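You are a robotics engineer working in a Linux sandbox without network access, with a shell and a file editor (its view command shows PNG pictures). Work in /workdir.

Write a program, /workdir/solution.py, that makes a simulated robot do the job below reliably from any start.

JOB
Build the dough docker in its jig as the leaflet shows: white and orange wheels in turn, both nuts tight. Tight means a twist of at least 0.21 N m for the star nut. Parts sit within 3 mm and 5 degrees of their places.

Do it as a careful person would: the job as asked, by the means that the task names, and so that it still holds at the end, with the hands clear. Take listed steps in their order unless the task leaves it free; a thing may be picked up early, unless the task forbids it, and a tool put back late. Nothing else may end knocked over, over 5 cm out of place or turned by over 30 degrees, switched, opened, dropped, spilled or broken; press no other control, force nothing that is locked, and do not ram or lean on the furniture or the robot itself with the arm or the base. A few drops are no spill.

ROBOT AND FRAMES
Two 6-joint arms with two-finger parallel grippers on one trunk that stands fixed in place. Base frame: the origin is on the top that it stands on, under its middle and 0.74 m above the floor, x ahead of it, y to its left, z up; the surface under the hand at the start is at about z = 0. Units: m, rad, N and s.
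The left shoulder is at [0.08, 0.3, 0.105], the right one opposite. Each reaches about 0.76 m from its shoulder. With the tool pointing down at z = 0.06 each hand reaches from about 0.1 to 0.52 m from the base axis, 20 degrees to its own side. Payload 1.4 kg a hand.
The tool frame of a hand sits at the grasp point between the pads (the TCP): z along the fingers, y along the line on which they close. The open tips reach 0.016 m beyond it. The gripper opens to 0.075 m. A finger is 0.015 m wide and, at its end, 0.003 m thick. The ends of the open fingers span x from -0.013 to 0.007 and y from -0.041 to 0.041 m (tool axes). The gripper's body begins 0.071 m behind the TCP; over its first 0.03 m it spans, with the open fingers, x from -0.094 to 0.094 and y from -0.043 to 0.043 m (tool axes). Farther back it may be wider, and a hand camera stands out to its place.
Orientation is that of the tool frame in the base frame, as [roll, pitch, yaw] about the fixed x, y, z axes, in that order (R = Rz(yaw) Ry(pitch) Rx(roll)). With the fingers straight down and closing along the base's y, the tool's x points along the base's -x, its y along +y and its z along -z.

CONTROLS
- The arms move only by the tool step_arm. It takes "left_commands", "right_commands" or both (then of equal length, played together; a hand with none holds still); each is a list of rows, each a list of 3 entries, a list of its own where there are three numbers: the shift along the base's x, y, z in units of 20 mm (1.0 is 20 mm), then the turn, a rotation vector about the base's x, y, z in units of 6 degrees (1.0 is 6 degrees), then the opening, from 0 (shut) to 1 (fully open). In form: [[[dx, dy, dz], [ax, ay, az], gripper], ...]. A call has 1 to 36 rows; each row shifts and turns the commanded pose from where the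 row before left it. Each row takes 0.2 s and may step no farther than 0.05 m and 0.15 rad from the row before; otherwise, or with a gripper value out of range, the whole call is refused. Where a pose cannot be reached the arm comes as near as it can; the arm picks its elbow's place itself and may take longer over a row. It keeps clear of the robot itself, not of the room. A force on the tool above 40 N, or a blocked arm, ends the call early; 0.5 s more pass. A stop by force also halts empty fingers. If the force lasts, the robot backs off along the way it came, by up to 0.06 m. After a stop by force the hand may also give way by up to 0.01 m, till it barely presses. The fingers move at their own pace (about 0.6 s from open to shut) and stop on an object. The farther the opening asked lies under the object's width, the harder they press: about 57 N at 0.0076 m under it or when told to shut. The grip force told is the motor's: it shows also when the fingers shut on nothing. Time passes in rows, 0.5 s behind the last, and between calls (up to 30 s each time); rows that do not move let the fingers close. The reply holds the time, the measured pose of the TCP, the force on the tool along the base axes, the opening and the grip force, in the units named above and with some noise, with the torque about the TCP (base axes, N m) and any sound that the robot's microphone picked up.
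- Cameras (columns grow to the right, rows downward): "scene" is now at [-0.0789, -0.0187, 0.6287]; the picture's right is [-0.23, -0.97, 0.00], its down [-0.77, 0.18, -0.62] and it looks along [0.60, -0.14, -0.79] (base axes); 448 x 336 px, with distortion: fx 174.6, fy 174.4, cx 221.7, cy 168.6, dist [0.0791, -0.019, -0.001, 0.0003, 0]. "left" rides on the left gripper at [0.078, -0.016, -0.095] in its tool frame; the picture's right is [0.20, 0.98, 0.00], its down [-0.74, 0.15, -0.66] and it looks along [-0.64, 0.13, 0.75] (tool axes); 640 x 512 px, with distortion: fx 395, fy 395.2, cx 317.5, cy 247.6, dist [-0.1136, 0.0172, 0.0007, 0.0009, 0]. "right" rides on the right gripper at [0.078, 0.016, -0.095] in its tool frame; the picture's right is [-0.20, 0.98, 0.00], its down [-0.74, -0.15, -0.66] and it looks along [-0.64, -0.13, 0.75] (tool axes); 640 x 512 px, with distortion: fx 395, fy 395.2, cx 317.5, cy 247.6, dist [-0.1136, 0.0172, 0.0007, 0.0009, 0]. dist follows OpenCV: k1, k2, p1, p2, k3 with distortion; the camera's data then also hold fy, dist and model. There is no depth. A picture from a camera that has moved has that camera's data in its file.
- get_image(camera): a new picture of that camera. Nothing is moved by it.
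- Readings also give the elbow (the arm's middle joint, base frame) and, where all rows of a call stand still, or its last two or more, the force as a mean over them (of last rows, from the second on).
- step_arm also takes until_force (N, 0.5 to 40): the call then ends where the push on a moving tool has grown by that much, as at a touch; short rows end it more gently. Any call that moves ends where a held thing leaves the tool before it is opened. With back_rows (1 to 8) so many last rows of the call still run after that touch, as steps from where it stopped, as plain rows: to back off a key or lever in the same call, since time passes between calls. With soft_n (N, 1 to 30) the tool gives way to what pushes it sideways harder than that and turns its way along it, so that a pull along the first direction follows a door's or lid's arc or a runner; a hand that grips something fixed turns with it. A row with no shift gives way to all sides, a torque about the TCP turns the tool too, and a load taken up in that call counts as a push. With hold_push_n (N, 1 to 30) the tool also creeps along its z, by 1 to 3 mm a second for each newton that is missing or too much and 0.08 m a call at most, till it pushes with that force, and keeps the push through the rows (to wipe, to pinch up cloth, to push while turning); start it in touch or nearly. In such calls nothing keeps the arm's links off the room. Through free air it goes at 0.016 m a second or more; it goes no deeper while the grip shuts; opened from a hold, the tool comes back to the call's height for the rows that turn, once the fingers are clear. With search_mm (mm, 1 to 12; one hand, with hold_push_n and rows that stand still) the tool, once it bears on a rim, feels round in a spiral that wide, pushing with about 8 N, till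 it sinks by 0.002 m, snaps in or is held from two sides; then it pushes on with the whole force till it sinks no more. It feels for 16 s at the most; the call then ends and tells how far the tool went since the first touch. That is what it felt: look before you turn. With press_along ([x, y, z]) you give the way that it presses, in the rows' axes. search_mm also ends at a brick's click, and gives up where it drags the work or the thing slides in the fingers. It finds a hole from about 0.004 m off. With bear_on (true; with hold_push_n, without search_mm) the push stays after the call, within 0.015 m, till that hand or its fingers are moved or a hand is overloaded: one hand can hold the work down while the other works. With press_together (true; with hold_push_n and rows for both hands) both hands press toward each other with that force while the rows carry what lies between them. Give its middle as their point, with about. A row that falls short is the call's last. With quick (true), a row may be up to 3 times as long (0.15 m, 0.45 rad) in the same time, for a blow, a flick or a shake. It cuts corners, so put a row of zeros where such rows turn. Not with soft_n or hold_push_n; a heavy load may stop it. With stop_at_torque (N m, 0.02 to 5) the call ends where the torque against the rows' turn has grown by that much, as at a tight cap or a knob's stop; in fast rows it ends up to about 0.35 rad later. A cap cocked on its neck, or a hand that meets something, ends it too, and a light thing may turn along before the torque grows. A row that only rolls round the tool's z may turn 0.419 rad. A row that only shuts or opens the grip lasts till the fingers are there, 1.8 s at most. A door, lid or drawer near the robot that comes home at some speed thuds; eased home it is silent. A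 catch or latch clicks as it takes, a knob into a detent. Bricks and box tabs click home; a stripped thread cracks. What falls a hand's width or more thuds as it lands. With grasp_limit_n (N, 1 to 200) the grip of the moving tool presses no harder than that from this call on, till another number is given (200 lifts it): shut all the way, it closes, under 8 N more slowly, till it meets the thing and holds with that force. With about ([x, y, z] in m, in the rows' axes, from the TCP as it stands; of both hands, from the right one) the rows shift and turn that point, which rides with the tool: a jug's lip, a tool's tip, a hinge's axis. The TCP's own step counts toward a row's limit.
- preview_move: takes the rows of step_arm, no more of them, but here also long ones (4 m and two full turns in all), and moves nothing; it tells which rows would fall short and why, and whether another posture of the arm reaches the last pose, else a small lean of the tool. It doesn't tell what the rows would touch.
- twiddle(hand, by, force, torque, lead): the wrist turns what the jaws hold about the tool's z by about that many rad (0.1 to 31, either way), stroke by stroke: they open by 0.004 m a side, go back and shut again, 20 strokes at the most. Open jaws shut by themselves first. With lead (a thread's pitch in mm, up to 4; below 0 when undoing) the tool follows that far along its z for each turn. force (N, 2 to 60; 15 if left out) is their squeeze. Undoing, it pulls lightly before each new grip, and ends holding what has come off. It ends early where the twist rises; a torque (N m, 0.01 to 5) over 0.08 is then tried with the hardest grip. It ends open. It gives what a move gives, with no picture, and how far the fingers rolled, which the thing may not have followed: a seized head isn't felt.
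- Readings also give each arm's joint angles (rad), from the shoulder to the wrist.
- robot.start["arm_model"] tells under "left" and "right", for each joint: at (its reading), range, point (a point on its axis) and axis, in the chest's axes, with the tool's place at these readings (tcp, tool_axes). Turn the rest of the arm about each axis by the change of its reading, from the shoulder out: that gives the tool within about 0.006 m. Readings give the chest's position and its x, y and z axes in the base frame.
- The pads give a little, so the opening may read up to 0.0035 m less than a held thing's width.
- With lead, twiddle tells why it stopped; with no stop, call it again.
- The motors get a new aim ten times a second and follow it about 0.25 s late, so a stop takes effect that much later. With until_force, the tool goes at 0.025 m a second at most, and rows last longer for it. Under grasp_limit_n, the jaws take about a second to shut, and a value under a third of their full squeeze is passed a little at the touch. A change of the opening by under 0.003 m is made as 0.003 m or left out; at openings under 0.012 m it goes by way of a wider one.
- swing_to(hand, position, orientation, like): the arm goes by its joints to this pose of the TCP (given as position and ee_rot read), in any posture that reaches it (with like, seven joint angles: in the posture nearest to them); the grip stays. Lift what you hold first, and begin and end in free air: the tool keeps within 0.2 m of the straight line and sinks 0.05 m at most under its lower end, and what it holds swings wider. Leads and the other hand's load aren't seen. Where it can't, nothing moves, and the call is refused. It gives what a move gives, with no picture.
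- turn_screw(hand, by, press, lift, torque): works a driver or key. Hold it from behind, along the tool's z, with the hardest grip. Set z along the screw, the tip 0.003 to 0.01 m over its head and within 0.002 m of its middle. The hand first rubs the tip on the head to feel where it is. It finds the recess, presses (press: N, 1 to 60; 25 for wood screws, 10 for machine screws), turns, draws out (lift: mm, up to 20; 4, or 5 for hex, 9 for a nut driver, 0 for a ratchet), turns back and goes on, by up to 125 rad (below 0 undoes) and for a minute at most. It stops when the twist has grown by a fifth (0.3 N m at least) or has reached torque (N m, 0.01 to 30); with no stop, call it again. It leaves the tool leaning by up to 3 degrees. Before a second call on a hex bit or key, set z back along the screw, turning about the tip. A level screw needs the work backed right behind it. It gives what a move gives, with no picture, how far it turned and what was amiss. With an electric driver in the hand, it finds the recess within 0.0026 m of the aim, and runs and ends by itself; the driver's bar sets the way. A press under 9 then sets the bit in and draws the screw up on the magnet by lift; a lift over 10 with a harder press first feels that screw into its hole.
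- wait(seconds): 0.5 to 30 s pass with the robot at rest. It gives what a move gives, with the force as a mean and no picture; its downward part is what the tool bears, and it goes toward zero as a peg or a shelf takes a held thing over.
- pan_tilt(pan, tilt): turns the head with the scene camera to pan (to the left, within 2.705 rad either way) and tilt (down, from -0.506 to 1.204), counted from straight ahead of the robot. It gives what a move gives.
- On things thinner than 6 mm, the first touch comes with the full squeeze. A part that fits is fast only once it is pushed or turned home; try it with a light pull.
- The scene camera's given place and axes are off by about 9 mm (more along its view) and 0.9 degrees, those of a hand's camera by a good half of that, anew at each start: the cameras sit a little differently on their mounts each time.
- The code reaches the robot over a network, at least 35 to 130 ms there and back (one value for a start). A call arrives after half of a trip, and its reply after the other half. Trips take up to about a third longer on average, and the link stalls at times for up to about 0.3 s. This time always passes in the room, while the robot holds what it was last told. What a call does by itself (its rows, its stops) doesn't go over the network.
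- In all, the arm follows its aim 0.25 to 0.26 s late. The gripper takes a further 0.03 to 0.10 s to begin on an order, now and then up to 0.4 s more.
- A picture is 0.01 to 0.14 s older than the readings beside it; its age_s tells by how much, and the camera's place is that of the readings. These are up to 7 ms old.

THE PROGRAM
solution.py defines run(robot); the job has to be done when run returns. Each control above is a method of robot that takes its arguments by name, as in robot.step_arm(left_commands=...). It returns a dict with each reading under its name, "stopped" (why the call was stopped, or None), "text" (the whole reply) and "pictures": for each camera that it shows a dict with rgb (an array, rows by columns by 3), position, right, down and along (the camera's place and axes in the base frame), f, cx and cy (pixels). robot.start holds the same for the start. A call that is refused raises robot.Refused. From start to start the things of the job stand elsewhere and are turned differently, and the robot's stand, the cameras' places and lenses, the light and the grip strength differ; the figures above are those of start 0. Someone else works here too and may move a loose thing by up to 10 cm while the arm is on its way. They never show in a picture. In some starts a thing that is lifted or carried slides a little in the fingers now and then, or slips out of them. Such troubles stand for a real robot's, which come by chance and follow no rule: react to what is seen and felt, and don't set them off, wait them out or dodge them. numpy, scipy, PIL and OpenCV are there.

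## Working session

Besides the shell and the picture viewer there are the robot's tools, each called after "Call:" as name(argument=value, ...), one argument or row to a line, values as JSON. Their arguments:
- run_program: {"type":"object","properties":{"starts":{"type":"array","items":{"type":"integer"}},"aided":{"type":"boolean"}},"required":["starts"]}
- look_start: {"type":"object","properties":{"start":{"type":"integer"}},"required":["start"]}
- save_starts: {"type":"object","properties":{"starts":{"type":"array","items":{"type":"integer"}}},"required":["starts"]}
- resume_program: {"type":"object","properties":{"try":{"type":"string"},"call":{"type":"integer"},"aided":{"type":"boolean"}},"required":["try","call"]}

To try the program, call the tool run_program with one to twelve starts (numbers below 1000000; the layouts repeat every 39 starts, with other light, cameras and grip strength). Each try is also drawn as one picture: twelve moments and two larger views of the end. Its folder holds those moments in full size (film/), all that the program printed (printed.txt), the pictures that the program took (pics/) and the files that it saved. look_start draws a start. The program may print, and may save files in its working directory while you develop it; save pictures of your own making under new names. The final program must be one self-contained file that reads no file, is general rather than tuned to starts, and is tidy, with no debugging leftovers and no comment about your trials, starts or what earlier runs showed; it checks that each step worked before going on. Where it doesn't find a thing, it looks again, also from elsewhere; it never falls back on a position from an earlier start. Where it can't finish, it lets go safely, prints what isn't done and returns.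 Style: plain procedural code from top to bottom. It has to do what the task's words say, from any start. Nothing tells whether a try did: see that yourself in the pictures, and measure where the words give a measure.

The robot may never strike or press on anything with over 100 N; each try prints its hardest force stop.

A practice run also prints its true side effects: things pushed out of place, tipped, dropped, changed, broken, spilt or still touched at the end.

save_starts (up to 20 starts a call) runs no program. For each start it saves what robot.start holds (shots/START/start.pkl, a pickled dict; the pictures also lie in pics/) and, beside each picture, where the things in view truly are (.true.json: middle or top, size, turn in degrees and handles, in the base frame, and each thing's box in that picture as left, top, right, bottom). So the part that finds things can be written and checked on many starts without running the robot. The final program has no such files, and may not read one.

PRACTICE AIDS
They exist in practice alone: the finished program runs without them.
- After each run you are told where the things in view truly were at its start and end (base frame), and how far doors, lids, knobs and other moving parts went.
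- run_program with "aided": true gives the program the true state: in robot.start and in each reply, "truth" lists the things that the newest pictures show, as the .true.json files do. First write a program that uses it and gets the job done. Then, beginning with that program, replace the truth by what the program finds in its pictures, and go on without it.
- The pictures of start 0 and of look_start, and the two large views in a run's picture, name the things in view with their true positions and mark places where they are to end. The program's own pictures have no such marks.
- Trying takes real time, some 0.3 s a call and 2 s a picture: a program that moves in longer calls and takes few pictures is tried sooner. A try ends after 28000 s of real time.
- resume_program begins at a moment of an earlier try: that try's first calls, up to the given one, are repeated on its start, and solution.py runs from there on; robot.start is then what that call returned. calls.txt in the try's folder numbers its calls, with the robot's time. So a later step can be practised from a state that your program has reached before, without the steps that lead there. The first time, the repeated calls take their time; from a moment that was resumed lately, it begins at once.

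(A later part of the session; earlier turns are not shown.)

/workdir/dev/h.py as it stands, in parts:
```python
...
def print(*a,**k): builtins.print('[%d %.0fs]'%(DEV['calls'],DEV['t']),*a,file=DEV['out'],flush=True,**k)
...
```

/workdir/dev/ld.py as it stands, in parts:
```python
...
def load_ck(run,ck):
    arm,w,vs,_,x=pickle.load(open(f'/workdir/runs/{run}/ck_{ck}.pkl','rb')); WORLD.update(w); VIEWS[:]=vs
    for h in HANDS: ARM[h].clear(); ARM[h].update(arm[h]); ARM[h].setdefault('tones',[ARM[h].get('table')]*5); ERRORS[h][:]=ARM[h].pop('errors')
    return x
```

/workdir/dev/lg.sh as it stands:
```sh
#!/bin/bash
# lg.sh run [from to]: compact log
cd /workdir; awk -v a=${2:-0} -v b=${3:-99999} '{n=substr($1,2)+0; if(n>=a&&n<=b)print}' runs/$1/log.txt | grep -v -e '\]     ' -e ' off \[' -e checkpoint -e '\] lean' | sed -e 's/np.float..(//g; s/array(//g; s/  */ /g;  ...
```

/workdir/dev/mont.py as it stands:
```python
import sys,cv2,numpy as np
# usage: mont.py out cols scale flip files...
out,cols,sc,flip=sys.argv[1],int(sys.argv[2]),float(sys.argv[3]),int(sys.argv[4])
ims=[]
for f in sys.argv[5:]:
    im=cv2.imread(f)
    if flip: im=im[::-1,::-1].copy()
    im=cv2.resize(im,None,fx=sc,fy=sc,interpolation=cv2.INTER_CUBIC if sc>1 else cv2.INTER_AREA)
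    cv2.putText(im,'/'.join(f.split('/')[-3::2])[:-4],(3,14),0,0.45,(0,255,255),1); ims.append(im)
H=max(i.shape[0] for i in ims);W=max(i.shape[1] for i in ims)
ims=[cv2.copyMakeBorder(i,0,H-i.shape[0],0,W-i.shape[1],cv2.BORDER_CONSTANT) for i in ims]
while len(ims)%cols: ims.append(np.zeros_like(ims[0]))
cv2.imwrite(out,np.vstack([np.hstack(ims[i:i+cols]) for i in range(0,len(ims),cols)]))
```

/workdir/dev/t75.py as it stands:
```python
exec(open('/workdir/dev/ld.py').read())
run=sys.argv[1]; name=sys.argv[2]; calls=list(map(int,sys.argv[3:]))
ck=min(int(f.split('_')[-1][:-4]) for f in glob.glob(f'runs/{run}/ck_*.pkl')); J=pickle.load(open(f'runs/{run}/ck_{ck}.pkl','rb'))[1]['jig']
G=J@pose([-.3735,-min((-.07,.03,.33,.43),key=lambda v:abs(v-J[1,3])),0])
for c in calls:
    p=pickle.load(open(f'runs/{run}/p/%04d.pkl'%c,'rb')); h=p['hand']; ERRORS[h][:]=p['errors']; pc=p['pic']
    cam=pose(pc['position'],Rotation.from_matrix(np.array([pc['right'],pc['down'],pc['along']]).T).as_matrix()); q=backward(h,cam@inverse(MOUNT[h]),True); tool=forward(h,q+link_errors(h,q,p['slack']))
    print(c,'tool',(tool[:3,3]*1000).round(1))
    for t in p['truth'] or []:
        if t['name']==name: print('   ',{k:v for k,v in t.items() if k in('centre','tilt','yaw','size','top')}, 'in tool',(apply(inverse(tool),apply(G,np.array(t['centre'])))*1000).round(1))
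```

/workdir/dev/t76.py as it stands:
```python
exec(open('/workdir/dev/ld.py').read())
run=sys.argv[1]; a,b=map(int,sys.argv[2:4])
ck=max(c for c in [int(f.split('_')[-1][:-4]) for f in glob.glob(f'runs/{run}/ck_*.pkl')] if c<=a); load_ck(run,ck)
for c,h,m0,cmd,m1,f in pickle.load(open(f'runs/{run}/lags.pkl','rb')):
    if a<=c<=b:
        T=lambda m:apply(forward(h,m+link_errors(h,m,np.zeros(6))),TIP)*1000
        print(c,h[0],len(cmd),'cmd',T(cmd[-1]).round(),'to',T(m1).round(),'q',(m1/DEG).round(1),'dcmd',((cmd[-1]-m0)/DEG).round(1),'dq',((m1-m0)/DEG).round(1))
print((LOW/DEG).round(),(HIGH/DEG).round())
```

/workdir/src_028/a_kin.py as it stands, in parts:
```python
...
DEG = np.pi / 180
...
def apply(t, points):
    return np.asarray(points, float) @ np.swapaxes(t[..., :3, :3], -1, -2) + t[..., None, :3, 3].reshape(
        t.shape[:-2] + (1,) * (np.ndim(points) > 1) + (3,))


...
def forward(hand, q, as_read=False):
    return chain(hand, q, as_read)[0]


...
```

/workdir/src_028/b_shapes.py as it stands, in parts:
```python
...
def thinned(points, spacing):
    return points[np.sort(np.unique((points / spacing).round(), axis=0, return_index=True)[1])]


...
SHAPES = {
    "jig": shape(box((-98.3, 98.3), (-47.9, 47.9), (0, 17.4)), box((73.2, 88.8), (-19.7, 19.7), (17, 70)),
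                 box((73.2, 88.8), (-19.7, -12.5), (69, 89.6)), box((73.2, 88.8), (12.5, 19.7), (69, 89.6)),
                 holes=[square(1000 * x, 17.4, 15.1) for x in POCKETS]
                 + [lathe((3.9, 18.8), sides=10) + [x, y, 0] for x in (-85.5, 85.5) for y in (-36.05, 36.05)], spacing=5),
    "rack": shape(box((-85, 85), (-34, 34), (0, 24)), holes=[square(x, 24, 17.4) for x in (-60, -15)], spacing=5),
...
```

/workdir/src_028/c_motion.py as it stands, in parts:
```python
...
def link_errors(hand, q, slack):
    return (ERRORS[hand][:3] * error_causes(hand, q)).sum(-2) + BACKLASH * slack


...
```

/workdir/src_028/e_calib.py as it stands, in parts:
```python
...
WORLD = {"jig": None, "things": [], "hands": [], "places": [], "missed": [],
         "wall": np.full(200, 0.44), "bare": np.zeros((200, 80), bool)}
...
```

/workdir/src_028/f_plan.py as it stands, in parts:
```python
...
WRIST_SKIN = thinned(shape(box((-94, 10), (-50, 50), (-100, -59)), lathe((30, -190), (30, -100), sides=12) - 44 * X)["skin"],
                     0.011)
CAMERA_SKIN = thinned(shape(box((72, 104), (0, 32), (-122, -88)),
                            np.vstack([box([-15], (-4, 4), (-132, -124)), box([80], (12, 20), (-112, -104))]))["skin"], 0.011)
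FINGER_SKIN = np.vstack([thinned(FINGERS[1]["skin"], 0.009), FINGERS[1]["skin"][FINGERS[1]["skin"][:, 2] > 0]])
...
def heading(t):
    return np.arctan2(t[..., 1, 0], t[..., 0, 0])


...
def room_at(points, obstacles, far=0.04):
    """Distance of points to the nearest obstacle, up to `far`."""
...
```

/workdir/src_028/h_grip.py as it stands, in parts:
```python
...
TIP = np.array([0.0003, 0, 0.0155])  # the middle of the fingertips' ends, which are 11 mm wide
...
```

```bash
cd /workdir && W=150 dev/lg.sh 028_start63 140 260 | head -70; python3 dev/t75.py 028_start63 "docker handle" $(ls runs/028_start63/p | sed 's/.pkl//' | awk '$1>130 && $1<215' | tr '\n' ' ') | cut -c1-120 | grep -B1 centre | head -40
```

```text
[152] jig [359.8 26.74] -0.17 [1. 4. 4. 9. 5. 9. 6. 3. 4. 4. 4. 1. 6. 2. 1. 4. 5. 3. 2. 3. 439. 3. 1. 2. 1. 7. 3. 3. 4. 3. 1.]
[152] move aside side arm [0.46 -0.13] 15.78 right [0.1 -0.04]
[156] located side arm (0.91, [-1.14, 2.8 , -0.91, -0. , -0.07, 0.17]))
[160] at grip [0.09 0.2 -0.82 0.15 -0.08 -0.01]
[163] wide 0.49 0.77 [-3.86 0.09 1.59 0.02 -2. -1.27]
[163] in hand 0.77 0.77 [-3.86 0.09 1.59 0.02 -2. -1.27]
[168] STEP bolt None 0 cost 0.9 right (14.0), 16.0))
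[172] located bolt (0.61, [0.03, 0.01, 0.18, -0.13, 0.56, 0.]))
[179] at grip [-0.1 0.53 0.14 -0.06 0.34 -0.17]
[182] in hand 0.67 0.67 [0.43 0.78 0.87 0.54 -0.08 -0.14]
[186] in hand 0.71 0.71 [0.48 0.51 0.87 0.25 -0.1 -1.29]
[186] pocket 0.84 [0.2 0.73 1.15 0. 0. 0.]
[190] over [-2.87 2.69 11.34] [0.71 -0.71 0.]
[191] touch [-3.6 1.64 8.1] [4.1 3.9 2.3 -0.05 0.06 -0.03]
[192] pushed 0.8 [1.09 -0.42 3.78] [2.4 3.7 1.2 0. 0.05 -0.05]
[193] bolt in [0.45 0.51 0.42 0.17 -0.01 0.14] [1.8 1.3 2.4 -0.03 0.06 0.05]
[205] tip 3 0.00 2 [-0.06 0.67 0.49]
[205] STEP bolt None 0 cost 0.7 right (44.0), 16.0))
[210] located bolt (0.71, [0.04, 0.03, 0.01, -0.76, 0.23, 0.]))
[214] at grip [-0.69 -0.05 -0.12 0.04 -0.11 -0.01]
[217] wide 0.47 0.45 [2.1 3.42 -2.4 2.45 -2.07 0.8]
[217] in hand 0.47 0.47 [0.33 1.88 0.89 0.32 -0.28 0.39]
[221] in hand 0.71 0.71 [0.32 1.85 1.06 0.93 -0.09 1.62]
[221] pocket 0.67 [-0.2 0.56 0.07 0. 0. 0.]
[225] over [-0.98 -0.64 12.44] [0.71 0.71 0.]
[226] touch [-1.35 -2.16 9.42] [4.5 4.1 3.4 -0.02 0.06 0.03]
[227] pushed 0.8 [0.84 0.43 5.09] [-3.7 -5.8 -3.6 0.05 0.06 -0.01]
[228] pushed 1.4 [1.11 1.2 3.31] [3.1 3. 3.8 -0.18 0.14 0.01]
[229] bolt in [0.42 -0. 1.25 0.07 -0.26 0.06] [3.3 3.6 4.4 -0.04 0.08 0.04]
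[239] tip 2 0.00 2 [-0.03 0.3 -0.58]
[242] tip 3 0.00 2 [1.61 1.09 -1.28]
[242] STEP side arm blue 0 cost 4.9 left (179.0), 36.0))
[249] located side arm (0.81, [-2.73, -3.01, -0.47, -0.03, 0.07, 0.85]))
[256] at grip [-0.48 -2.14 -0.16 0.41 -0.2 -0.25]
[259] in hand 0.77 0.77 [-0.32 0.11 0.04 -0.2 -0.14 0.18]
132 tool [264.4  32.5 165. ]
    {'centre': [0.431, -0.152, 0.078], 'size': [0.022, 0.13, 0.112], 'yaw': -86.0, 'tilt': 2} in tool [  2.9 164.7 197.3
136 tool [390.1 -39.5 176.1]
    {'centre': [0.431, -0.152, 0.078], 'size': [0.022, 0.13, 0.112], 'yaw': -86.0, 'tilt': 2} in tool [-143.1  -54.7  -1
139 tool [421.8  -1.4 145.9]
    {'centre': [0.431, -0.152, 0.078], 'size': [0.022, 0.13, 0.112], 'yaw': -86.0, 'tilt': 2} in tool [-143.1  -41.7  -7
142 tool [423.3  15.2 139.8]
    {'centre': [0.431, -0.152, 0.078], 'size': [0.022, 0.13, 0.112], 'yaw': -86.0, 'tilt': 2} in tool [-157.5  -60.8  -6
146 tool [271.6 -31.5 127.9]
    {'centre': [0.431, -0.152, 0.078], 'size': [0.022, 0.13, 0.112], 'yaw': -86.0, 'tilt': 2} in tool [ 28.7 110.4 160.9
149 tool [282.   18.2 115.5]
    {'centre': [0.431, -0.152, 0.078], 'size': [0.022, 0.13, 0.112], 'yaw': -86.0, 'tilt': 2} in tool [ 50.7 148.9 158. 
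156 tool [ 461.2 -127.7   54.6]
    {'centre': [0.431, -0.152, 0.078], 'size': [0.022, 0.13, 0.112], 'yaw': -86.0, 'tilt': 2} in tool [ 25.2  45.9 -23.5
163 tool [ 461.  -125.7   39. ]
    {'centre': [0.431, -0.152, 0.078], 'size': [0.022, 0.13, 0.112], 'yaw': -86.0, 'tilt': 2} in tool [ 27.2  45.6 -39.3
172 tool [ 304.5 -165.4  188.3]
    {'centre': [0.395, -0.104, 0.078], 'size': [0.022, 0.13, 0.112], 'yaw': -22.0, 'tilt': 2} in tool [-57.4  29.8 131.2
182 tool [ 304.7 -165.   140.3]
    {'centre': [0.395, -0.104, 0.078], 'size': [0.022, 0.13, 0.112], 'yaw': -22.0, 'tilt': 2} in tool [-71.3  28.7  84.3
186 tool [361.9  15.7 123.8]
    {'centre': [0.395, -0.104, 0.078], 'size': [0.022, 0.13, 0.112], 'yaw': -22.0, 'tilt': 2} in tool [  19.4 -127.7   3
198 tool [415.3 -71.2 212.5]
    {'centre': [0.395, -0.104, 0.078], 'size': [0.022, 0.13, 0.112], 'yaw': -22.0, 'tilt': 2} in tool [-116.4  -80.9   2
202 tool [322.9 118.3 198.8]
    {'centre': [0.395, -0.104, 0.078], 'size': [0.022, 0.13, 0.112], 'yaw': -22.0, 'tilt': 2} in tool [-114.8  186.7  14
205 tool [262.4 -33.9 160.8]
    {'centre': [0.395, -0.104, 0.078], 'size': [0.022, 0.13, 0.112], 'yaw': -22.0, 'tilt': 2} in tool [-42.5  70.7 139.6
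210 tool [ 260.5 -169.3  188.9]
    {'centre': [0.395, -0.104, 0.078], 'size': [0.022, 0.13, 0.112], 'yaw': -22.0, 'tilt': 2} in tool [-90.3 -50.  141.3
```

```bash
cd /workdir && cat src/f_plan.py; python3 dev/t76.py 028_start63 153 171; python3 dev/mont.py /tmp/m.png 3 0.6 1 runs/028_start63/v_0156.jpg runs/028_start63/v_0163.jpg runs/028_start63/v_0172.jpg
```

```text
# ---------------------------------------------------------------- keeping clear of things

LOW_THINGS = 0.055  # whatever else lies about near the parts is lower than this
MIRROR = {"left": np.ones(6), "right": np.array([-1, 1, 1, 1, -1, -1])}
PARKED = {hand: MIRROR[hand] * [0.6, -0.5, 0.1, 1.3, 0, 0] for hand in HANDS}
OTHER = {"left": "right", "right": "left"}
# Points on the robot: on the wrist's motors in the frame of the fourth link, all others in the tool frame.
MOTOR_SKIN = thinned(shape(lathe((31, 38), (31, 94), sides=12),
                           lathe((33, -38), (33, 38), sides=12)[:, [0, 2, 1]] - 74 * X)["skin"], 0.014)
WRIST_SKIN = thinned(shape(box((-94, 10), (-50, 50), (-100, -59)), lathe((30, -190), (30, -100), sides=12) - 44 * X)["skin"],
                     0.011)
CAMERA_SKIN = thinned(shape(box((72, 104), (0, 32), (-122, -88)),
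                            np.vstack([box([-15], (-4, 4), (-132, -124)), box([80], (12, 20), (-112, -104))]))["skin"], 0.011)
FINGER_SKIN = np.vstack([thinned(FINGERS[1]["skin"], 0.009), FINGERS[1]["skin"][FINGERS[1]["skin"][:, 2] > 0]])


def aimed(point, azimuth, tilt, pad=(0, 0, 0)):
    """Tool poses that bring a point of the pads to a point, pointing down and by `tilt` toward the azimuth."""
    return pose(point, turn(Z, azimuth) @ turn(Y, np.pi - tilt)) @ pose(-np.asarray(pad, float))


def raised(t, height):
    return pose(np.multiply.outer(height, Z)) @ t


def heading(t):
    return np.arctan2(t[..., 1, 0], t[..., 0, 0])


def placed_things(but=()):
    """Shapes and poses of the jig and of all known things that no hand holds."""
    skipped = list(but) + [arm["held"] for arm in ARM.values()]
    things = [(SHAPES[thing["kind"]], thing["pose"]) for thing in WORLD["things"]
              if not any(thing is other for other in skipped)]
    return things + [(SHAPES["jig"], WORLD["jig"])] * (WORLD["jig"] is not None and "jig" not in skipped)


def room_at(points, obstacles, far=0.04):
    """Distance of points to the nearest obstacle, up to `far`."""
    flat = points.reshape(-1, 3)
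    room = np.full(len(flat), far)
    low, high = flat.min(0), flat.max(0)
    for model, where in obstacles:
        middle = apply(where, model["middle"])
        if np.linalg.norm(middle - np.clip(middle, low, high)) < np.linalg.norm(model["half"]) + far:
            local = apply(inverse(where), flat)
            outside = np.linalg.norm(np.maximum(np.abs(local - model["middle"]) - model["half"], 0), axis=1)
            near = np.flatnonzero(outside < room)
            room[near] = np.minimum(room[near], np.maximum(distance_to(model, local[near]), outside[near] - 1e-9))
    return room.reshape(points.shape[:-1])


def rod_distance(points, a, b):
    a, along = a[..., None, :], (b - a)[..., None, :]
    share = np.clip(((points - a) * along).sum(-1) / (along * along).sum(-1), 0, 1)
    return np.linalg.norm(points - a - share[..., None] * along, axis=-1)


def cell_of(points):
    """Row and column in the maps of the table, which have cells of a centimetre."""
    return np.clip((points[..., 1] * 100 + 100).astype(int), 0, 199), np.clip((points[..., 0] * 100).astype(int), 0, 79)


def room_from_robot(hand, q, own):
    """How far points of the tool frame stay from the robot itself, as it reckons it, while the other arm is parked."""
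    tools, places, _ = chain(hand, q - ERRORS[hand][0], as_read=True)
    other_tool, other, _ = chain(OTHER[hand], PARKED[OTHER[hand]], as_read=True)
    rods = [(base + [-0.01, -0.06, 0.04], base + [-0.01, 0.06, 0.04], 0.058) for base in BASE.values()]
    rods += [(places[:, 1], places[:, 2], 0.046), (0 * Z, [-0.06, 0, 0.65], 0.06), (other[0], other[2], 0.07),
             (other[2], other[3], 0.08), (other[3], other_tool[:3, 3], 0.13)]
    points = apply(tools, own)
    return np.min([rod_distance(points, a, b).min(1) - radius for a, b, radius in rods], axis=0)


def clearance(hand, q, width, but=(), load=None, floor=None):
    """The room to spare at each row of joint angles, for the hand and for a load given by points in the tool frame.

    Fingers and load stay above `floor`. Without one they may go low, but rather not where the table is not bare.
    """
    tools, places, _ = chain(hand, q)
    wrists = pose(places[:, 4], tools[:, :3, :3] @ TOOL_AT_ZERO.T @ turn(X, -q[:, 5]) @ turn(Z, -q[:, 4]))
    bulk = np.vstack([WRIST_SKIN, CAMERA_SKIN * [1, -1 if hand == "left" else 1, 1]])
    slim = np.vstack([(FINGER_SKIN + width / 2 * Y) * [1, side, 1] for side in (-1, 1)] + [load] * (load is not None))
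    points = np.concatenate([apply(tools, slim), apply(tools, bulk), apply(wrists, MOTOR_SKIN)], axis=1)
    cells, heights, n = cell_of(points), points[..., 2], len(slim)
    from_table = heights - np.where(WORLD["bare"][cells], 0.008, LOW_THINGS)
    from_table[:, :n] = (heights[:, :n] - floor if floor is not None
                         else np.where(WORLD["bare"][cells][:, :n], 1, np.maximum(from_table[:, :n], 0.002)))
    before_leaflets = WORLD["wall"][cells[0]] + 0.25 * heights - points[..., 0] - 0.005
    doubt = np.r_[np.clip(0.1 * (0.005 - slim[:, 2]), 0, 0.004), [0.004] * len(bulk), [0.007] * len(MOTOR_SKIN)]
    from_things = room_at(points, placed_things(but)) - doubt
    return np.minimum(np.min([from_table, before_leaflets, from_things], axis=(0, 2)),
                      room_from_robot(hand, q, np.vstack([slim, bulk])[::2]))


def load_of(hand):
    """Points on the thing that a hand holds, in the tool frame."""
    thing = ARM[hand]["held"]
    return None if thing is None else apply(thing["in hand"], thinned(SHAPES[thing["kind"]]["skin"], 0.006))


def route(hand, start, goal, margin=0.015):
    """Stops in joint space that lead from one posture to another, over the things; None if there are none."""
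    def room(q):
        return clearance(hand, q, ARM[hand]["width"], load=load_of(hand), floor=LOW_THINGS - margin)

    def is_free(a, b):
        key = tuple(np.r_[a, b])
        if key not in known:
            q = np.linspace(a, b, int(np.abs(b - a).max() / 0.04) + 2)
            ways = [np.linalg.norm(forward(hand, q)[:, :3, 3] - forward(hand, end)[:3, 3], axis=1) for end in (start, goal)]
            needed = np.minimum(np.min([end_room - 0.002 + 0.15 * way for end_room, way in zip(ends, ways)], axis=0), margin)
            known[key] = (room(q) > needed).all()
        return known[key]

    known, ends, lifts = {}, room(np.array([start, goal])), (0, 0.12, 0.25, 0.45, 0.7, 1.0)
    for first, last, unfold in sorted(((a, b, c) for a in lifts for b in lifts for c in (0, 0.4, 0.8)), key=sum):
        up, down = start - first * np.eye(6)[1], goal - last * np.eye(6)[1]
        stops = np.maximum([start, up] + [(up + down) / 2 - unfold * np.eye(6)[2]] * (unfold > 0) + [down, goal], LOW + 0.03)
        if is_free(*stops[:2]) and is_free(*stops[-2:]) and all(map(is_free, stops[1:-2], stops[2:-1])):
            return stops
    return None


def follow_route(robot, hand, goal):
    stops = route(hand, joints(hand), goal) if joint_margin(hand, goal) > 0 else None
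    if stops is None:
        return False
    legs = [joint_line(hand, a, b) for a, b in zip(stops, stops[1:]) if np.abs(b - a).max() > 1e-6]
    reset_command(robot, hand)
    return not legs or follow(robot, hand, np.vstack(legs + [goal]))


def park(robot, hand):
    return np.abs(joints(hand) - PARKED[hand]).max() < 0.1 or follow_route(robot, hand, PARKED[hand])


def travel(robot, hand, goal):
    """Takes the arm through free air to these joint angles, once the other one is out of the way."""
    return park(robot, OTHER[hand]) and follow_route(robot, hand, goal)Traceback (most recent call last):
  File "/workdir/dev/t76.py", line 3, in <module>
    ck=max(c for c in [int(f.split('_')[-1][:-4]) for f in glob.glob(f'runs/{run}/ck_*.pkl')] if c<=a); load_ck(run,ck)
ValueError: max() iterable argument is empty
```

View /tmp/m.png

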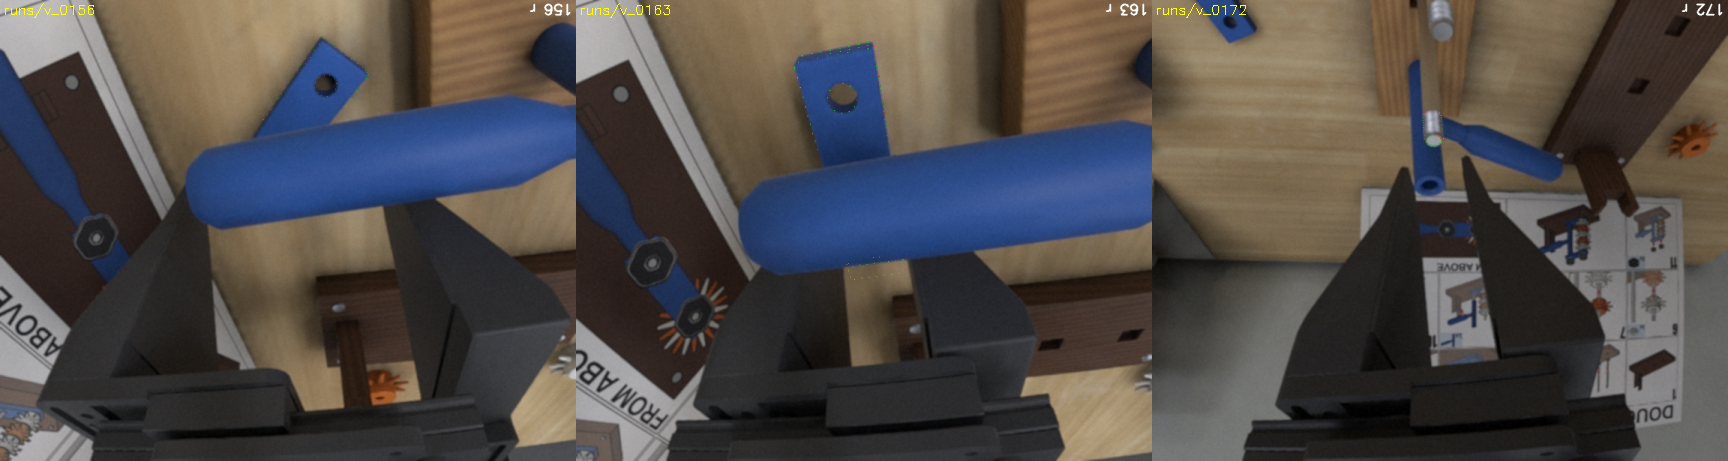

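```bash
cd /workdir && cat > dev/t77.py <<'EOF'
exec(open('/workdir/dev/ld.py').read())
run='028_start63'; load_ck(run,168); h='right'
L=[l for l in pickle.load(open(f'runs/{run}/lags.pkl','rb')) if 153<=l[0]<=172]
H=[t for t in WORLD['things'] if t['kind']=='handle'][0]; print('handle',H['pose'][:3,3],heading(H['pose'])/DEG)
S=min([t for t in WORLD['things'] if t['kind']=='side arm'],key=lambda t:np.linalg.norm(t['pose'][:2,3]-[.1,-.04]))
load=apply(S['in hand'],thinned(SHAPES['side arm']['skin'],0.006))
obs=[(SHAPES['handle'],H['pose'])]
for c,h,m0,cmd,m1,f in L:
    if c not in (162,165,166): continue
    print(c)
    for m in np.vstack([m0,cmd])[:14]:
        q=m+link_errors(h,m,np.zeros(6)); T=forward(h,q)
        fing=np.vstack([(FINGER_SKIN + .012 * Y) * [1, side, 1] for side in (-1, 1)])
        print('  ',(apply(T,TIP)*1000).round(),(q/DEG).round(),[round(room_at(apply(T,p),obs).min()*1000) for p in (load,fing,WRIST_SKIN,CAMERA_SKIN)])
EOF
python3 dev/t77.py; cat src/b_shapes.py
```

```text
handle [ 0.36 -0.16  0.02] 4.332177238756703
162
   [ 461. -126.    1.] [ 28.  46. -24.  68.   0. -65.] [40, 11, 8, 40]
   [ 463. -124.   21.] [ 28.  44. -26.  70.   0. -65.] [38, 12, 13, 40]
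   [ 463. -125.   27.] [ 28.  44. -27.  71.   0. -65.] [32, 11, 17, 40]
   [ 463. -125.   34.] [ 28.  44. -28.  72.   0. -65.] [26, 11, 22, 40]
   [ 462. -125.   40.] [ 28.  44. -29.  74.   0. -65.] [20, 11, 27, 40]
   [ 462. -125.   46.] [ 28.  44. -30.  75.   0. -65.] [13, 11, 32, 40]
   [ 462. -125.   46.] [ 28.  44. -30.  75.   0. -65.] [13, 11, 32, 40]
165
   [ 462. -126.   22.] [ 28.  46. -29.  73.   0. -65.] [37, 11, 14, 40]
   [ 460. -128.   39.] [ 28.  44. -29.  75.   0. -65.] [21, 9, 26, 40]
   [ 460. -127.   47.] [ 28.  43. -29.  75.   0. -65.] [13, 9, 32, 40]
   [ 462. -126.   65.] [ 28.  40. -29.  75.   0. -65.] [0, 10, 37, 40]
   [ 463. -126.   82.] [ 28.  38. -29.  75.   0. -65.] [0, 12, 37, 40]
   [ 463. -126.   90.] [ 28.  37. -29.  75.   0. -65.] [0, 14, 35, 40]
   [ 465. -116.   86.] [ 29.  37. -28.  72.   0. -64.] [0, 22, 39, 40]
   [ 460. -112.   86.] [ 30.  36. -27.  72.   0. -62.] [0, 26, 38, 40]
   [ 451. -103.   85.] [ 31.  36. -26.  72.   1. -60.] [0, 34, 39, 40]
   [440. -96.  85.] [ 32.  35. -24.  71.   1. -57.] [3, 40, 40, 40]
   [426. -87.  85.] [ 34.  33. -22.  71.   1. -53.] [12, 40, 40, 40]
   [411. -78.  85.] [ 36.  32. -20.  70.   1. -49.] [22, 40, 40, 39]
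   [392. -68.  84.] [ 38.  30. -18.  69.   1. -44.] [33, 40, 40, 38]
   [372. -58.  84.] [ 40.  28. -15.  68.   1. -38.] [40, 40, 40, 38]
166
   [102. -38.  23.] [73. 12. 22. 59.  1. 35.] [40, 40, 40, 40]
   [102. -38.  15.] [73. 13. 23. 57.  1. 35.] [40, 40, 40, 40]
   [102. -39.  12.] [73. 13. 23. 56.  1. 35.] [40, 40, 40, 40]
   [102. -39.   8.] [73. 13. 24. 56.  1. 35.] [40, 40, 40, 40]
   [102. -39.   5.] [73. 14. 24. 55.  1. 35.] [40, 40, 40, 40]
   [102. -39.   2.] [73. 14. 25. 54.  1. 35.] [40, 40, 40, 40]
   [102. -39.  -2.] [73. 14. 25. 53.  1. 35.] [40, 40, 40, 40]
   [106. -40.  -5.] [72. 15. 26. 52.  1. 35.] [40, 40, 40, 40]
   [106. -40.  -9.] [72. 15. 26. 51.  1. 35.] [40, 40, 40, 40]
   [106. -40.  -9.] [72. 15. 26. 51.  1. 35.] [40, 40, 40, 40]


# ---------------------------------------------------------------- shapes of the things
# A shape is a union of convex solids, each given by its corners in millimetres. It holds their
# planes, points along their edges (for fitting to pictures) and points on their skin.

def box(xs, ys, zs):
    return np.array([(x, y, z) for x in xs for y in ys for z in zs], float)


def lathe(*profile, sides=24):
    """Corners of a round solid about z from (radius, height) pairs."""
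    angle = np.arange(sides) * 2 * np.pi / sides
    around = np.c_[np.cos(angle), np.sin(angle), 0 * angle] * (1 + 3.6 / sides ** 2)
    return np.vstack([radius * around + height * Z for radius, height in profile])


def along_x(corners, height):
    return corners[:, [2, 0, 1]] + height * Z


def edge_points(a, b, normal, other_normal, spacing):
    """Rows of point, direction, both face normals and whether the edge is sharp."""
    length = np.linalg.norm(b - a)
    n = max(1, round(length / spacing))
    return [np.r_[a + (b - a) * (i + 0.5) / n, (b - a) / length, normal, other_normal, abs(normal @ other_normal) < 0.5]
            for i in range(n)]


def shape(*solids, holes=(), spacing=3.0):
    """`holes` are the outlines of openings in faces that look up."""
    planes, edges, skin = [], [], []
    for corners in solids:
        hull = ConvexHull(corners)
        planes.append(np.unique(hull.equations.round(6), axis=0))
        for face, (triangle, neighbours) in enumerate(zip(corners[hull.simplices], hull.neighbors)):
            normal = hull.equations[face, :3]
            for k, other in enumerate(neighbours):
                if other > face and normal @ hull.equations[other, :3] < 0.9999:
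                    edges += edge_points(*np.delete(triangle, k, 0), normal, hull.equations[other, :3], spacing)
            n = int(np.ptp(triangle, axis=0).max() / 3) + 1
            i, j = np.tril_indices(n + 1)
            skin.append(np.c_[n - i, i - j, j] @ triangle / n)
    for outline in holes:
        for a, b in zip(outline, np.roll(outline, 1, 0)):
            edges += edge_points(a, b, Z, Z, 3.0)
    edges, corners = np.array(edges), np.vstack(solids) / 1000
    edges[:, 12] += (edges[:, 6:9] == edges[:, 9:12]).all(1)
    edges[:, :3] /= 1000
    return {"planes": np.vstack(planes) * [1, 1, 1, 0.001], "starts": np.cumsum([0] + [len(p) for p in planes[:-1]]),
            "edges": edges, "skin": thinned(np.vstack([corners, np.vstack(skin) / 1000]), 0.003),
            "solids": [solid / 1000 for solid in solids],
            "middle": (corners.min(0) + corners.max(0)) / 2, "half": np.ptp(corners, axis=0) / 2}


def thinned(points, spacing):
    return points[np.sort(np.unique((points / spacing).round(), axis=0, return_index=True)[1])]


def square(x, z, side):
    return np.array([[-1, -1, 0], [1, -1, 0], [1, 1, 0], [-1, 1, 0]]) * side / 2 + [x, 0, z]


def star(radius, z):
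    angle = np.arange(36) * 10 * DEG
    return np.c_[np.cos(angle), np.sin(angle), 0 * angle] * (radius - 0.85 * np.cos(6 * angle))[:, None] + z * Z


def finger_slabs(side, width):
    """One finger in the tool frame, from its tip up."""
    # z, far edge in x, pad and back in y
    levels = [(14.75, -5.2, 0.13, 2.8), (1.1, -17.5, 0.12, 5.3), (-12.4, -29.8, 0.96, 7.6), (-36, -51, 2.36, 17.4),
              (-60, -85, 5, 25)]
    cuts = [(np.array([(5.7, pad, z), (5.7, back, z), (far, pad, z), (far, pad + 2.8, z)]) + width / 2 * Y) * [1, side, 1]
            for z, far, pad, back in levels]
    return [np.vstack(pair) for pair in zip(cuts, cuts[1:])]


POCKETS = (-0.0585, -0.0035)
SHAPES = {
    "jig": shape(box((-98.3, 98.3), (-47.9, 47.9), (0, 17.4)), box((73.2, 88.8), (-19.7, 19.7), (17, 70)),
                 box((73.2, 88.8), (-19.7, -12.5), (69, 89.6)), box((73.2, 88.8), (12.5, 19.7), (69, 89.6)),
                 holes=[square(1000 * x, 17.4, 15.1) for x in POCKETS]
                 + [lathe((3.9, 18.8), sides=10) + [x, y, 0] for x in (-85.5, 85.5) for y in (-36.05, 36.05)], spacing=5),
    "rack": shape(box((-85, 85), (-34, 34), (0, 24)), holes=[square(x, 24, 17.4) for x in (-60, -15)], spacing=5),
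    "bolt": shape(box((-7, 7), (-7, 7), (0, 8)), lathe((4, 8), (4, 135.2), sides=16),
                  lathe((3.9, 135.2), (3.9, 149), (3, 150), sides=16), spacing=2),
    "thread": shape(lathe((3.9, 135.2), (3.9, 149), (3, 150), sides=16), holes=[lathe((3, 150), sides=16)], spacing=1.5),
    "side arm": shape(box((-40.9, 40.9), (-11.95, 11.95), (0, 8)),
                      holes=[lathe((4.6, 8), sides=12) + [x, 0, 0] for x in (-27.5, 27.5)]),
    "wheel": shape(lathe((14.2, 0), (15, 0.8), (15, 21.2), (14.2, 22)),
                   *[along_x(lathe((2.75, 14), (1.35, 27.7), (0.6, 28.5), sides=8), 11) @ turn(Z, i * 36 * DEG).T
                     for i in range(10)], holes=[lathe((5.7, 22), sides=12)]),
    "handle": shape(lathe((8.8, 0), (8.8, 112)), along_x(lathe((6.4, 8), (6.4, 31), sides=16), 56),
                    along_x(lathe((6.4, 29.5), (10.8, 42), (10.8, 115), (7.3, 120.5), sides=16), 56)),
    "nut": shape(np.vstack([star(15.13, 6.5), star(15.13, 14.8), star(14, 16)]), lathe((8, 0), (8, 7.5), sides=12),
                 holes=[lathe((3.9, 16), sides=10)]),
}
FINGERS = {side: shape(*finger_slabs(side, 0)) for side in (-1, 1)}
PALM = shape(box((-94, 10), (-50, 50), (-100, -59)), spacing=8)


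def gripper(width):
    """The gripper's shapes with their poses in the tool frame."""
    return [(FINGERS[side], pose(side * width / 2 * Y)) for side in (-1, 1)] + [(PALM, np.eye(4))]


def distance_to(model, points):
    """Signed distance (a slight underestimate near corners) of points given in the shape's frame."""
    heights = points @ model["planes"][:, :3].T + model["planes"][:, 3]
    return np.maximum.reduceat(heights, model["starts"], -1).min(-1)


def hidden(model, eye, points, margin):
    """Which points the shape, grown by the margin, hides from the eye."""
    at_eye = model["planes"][:, :3] @ eye + model["planes"][:, 3] - margin
    at_point = points @ model["planes"][:, :3].T + model["planes"][:, 3] - margin
    crossing = at_eye / (at_eye - at_point + 1e-12)
    enter = np.where(at_eye > 0, np.where(at_point > 0, 2, crossing), 0)
    leave = np.where((at_eye <= 0) & (at_point > 0), crossing, 1)
    return (np.maximum.reduceat(enter, model["starts"], 1) < np.minimum.reduceat(leave, model["starts"], 1)).any(1)
```

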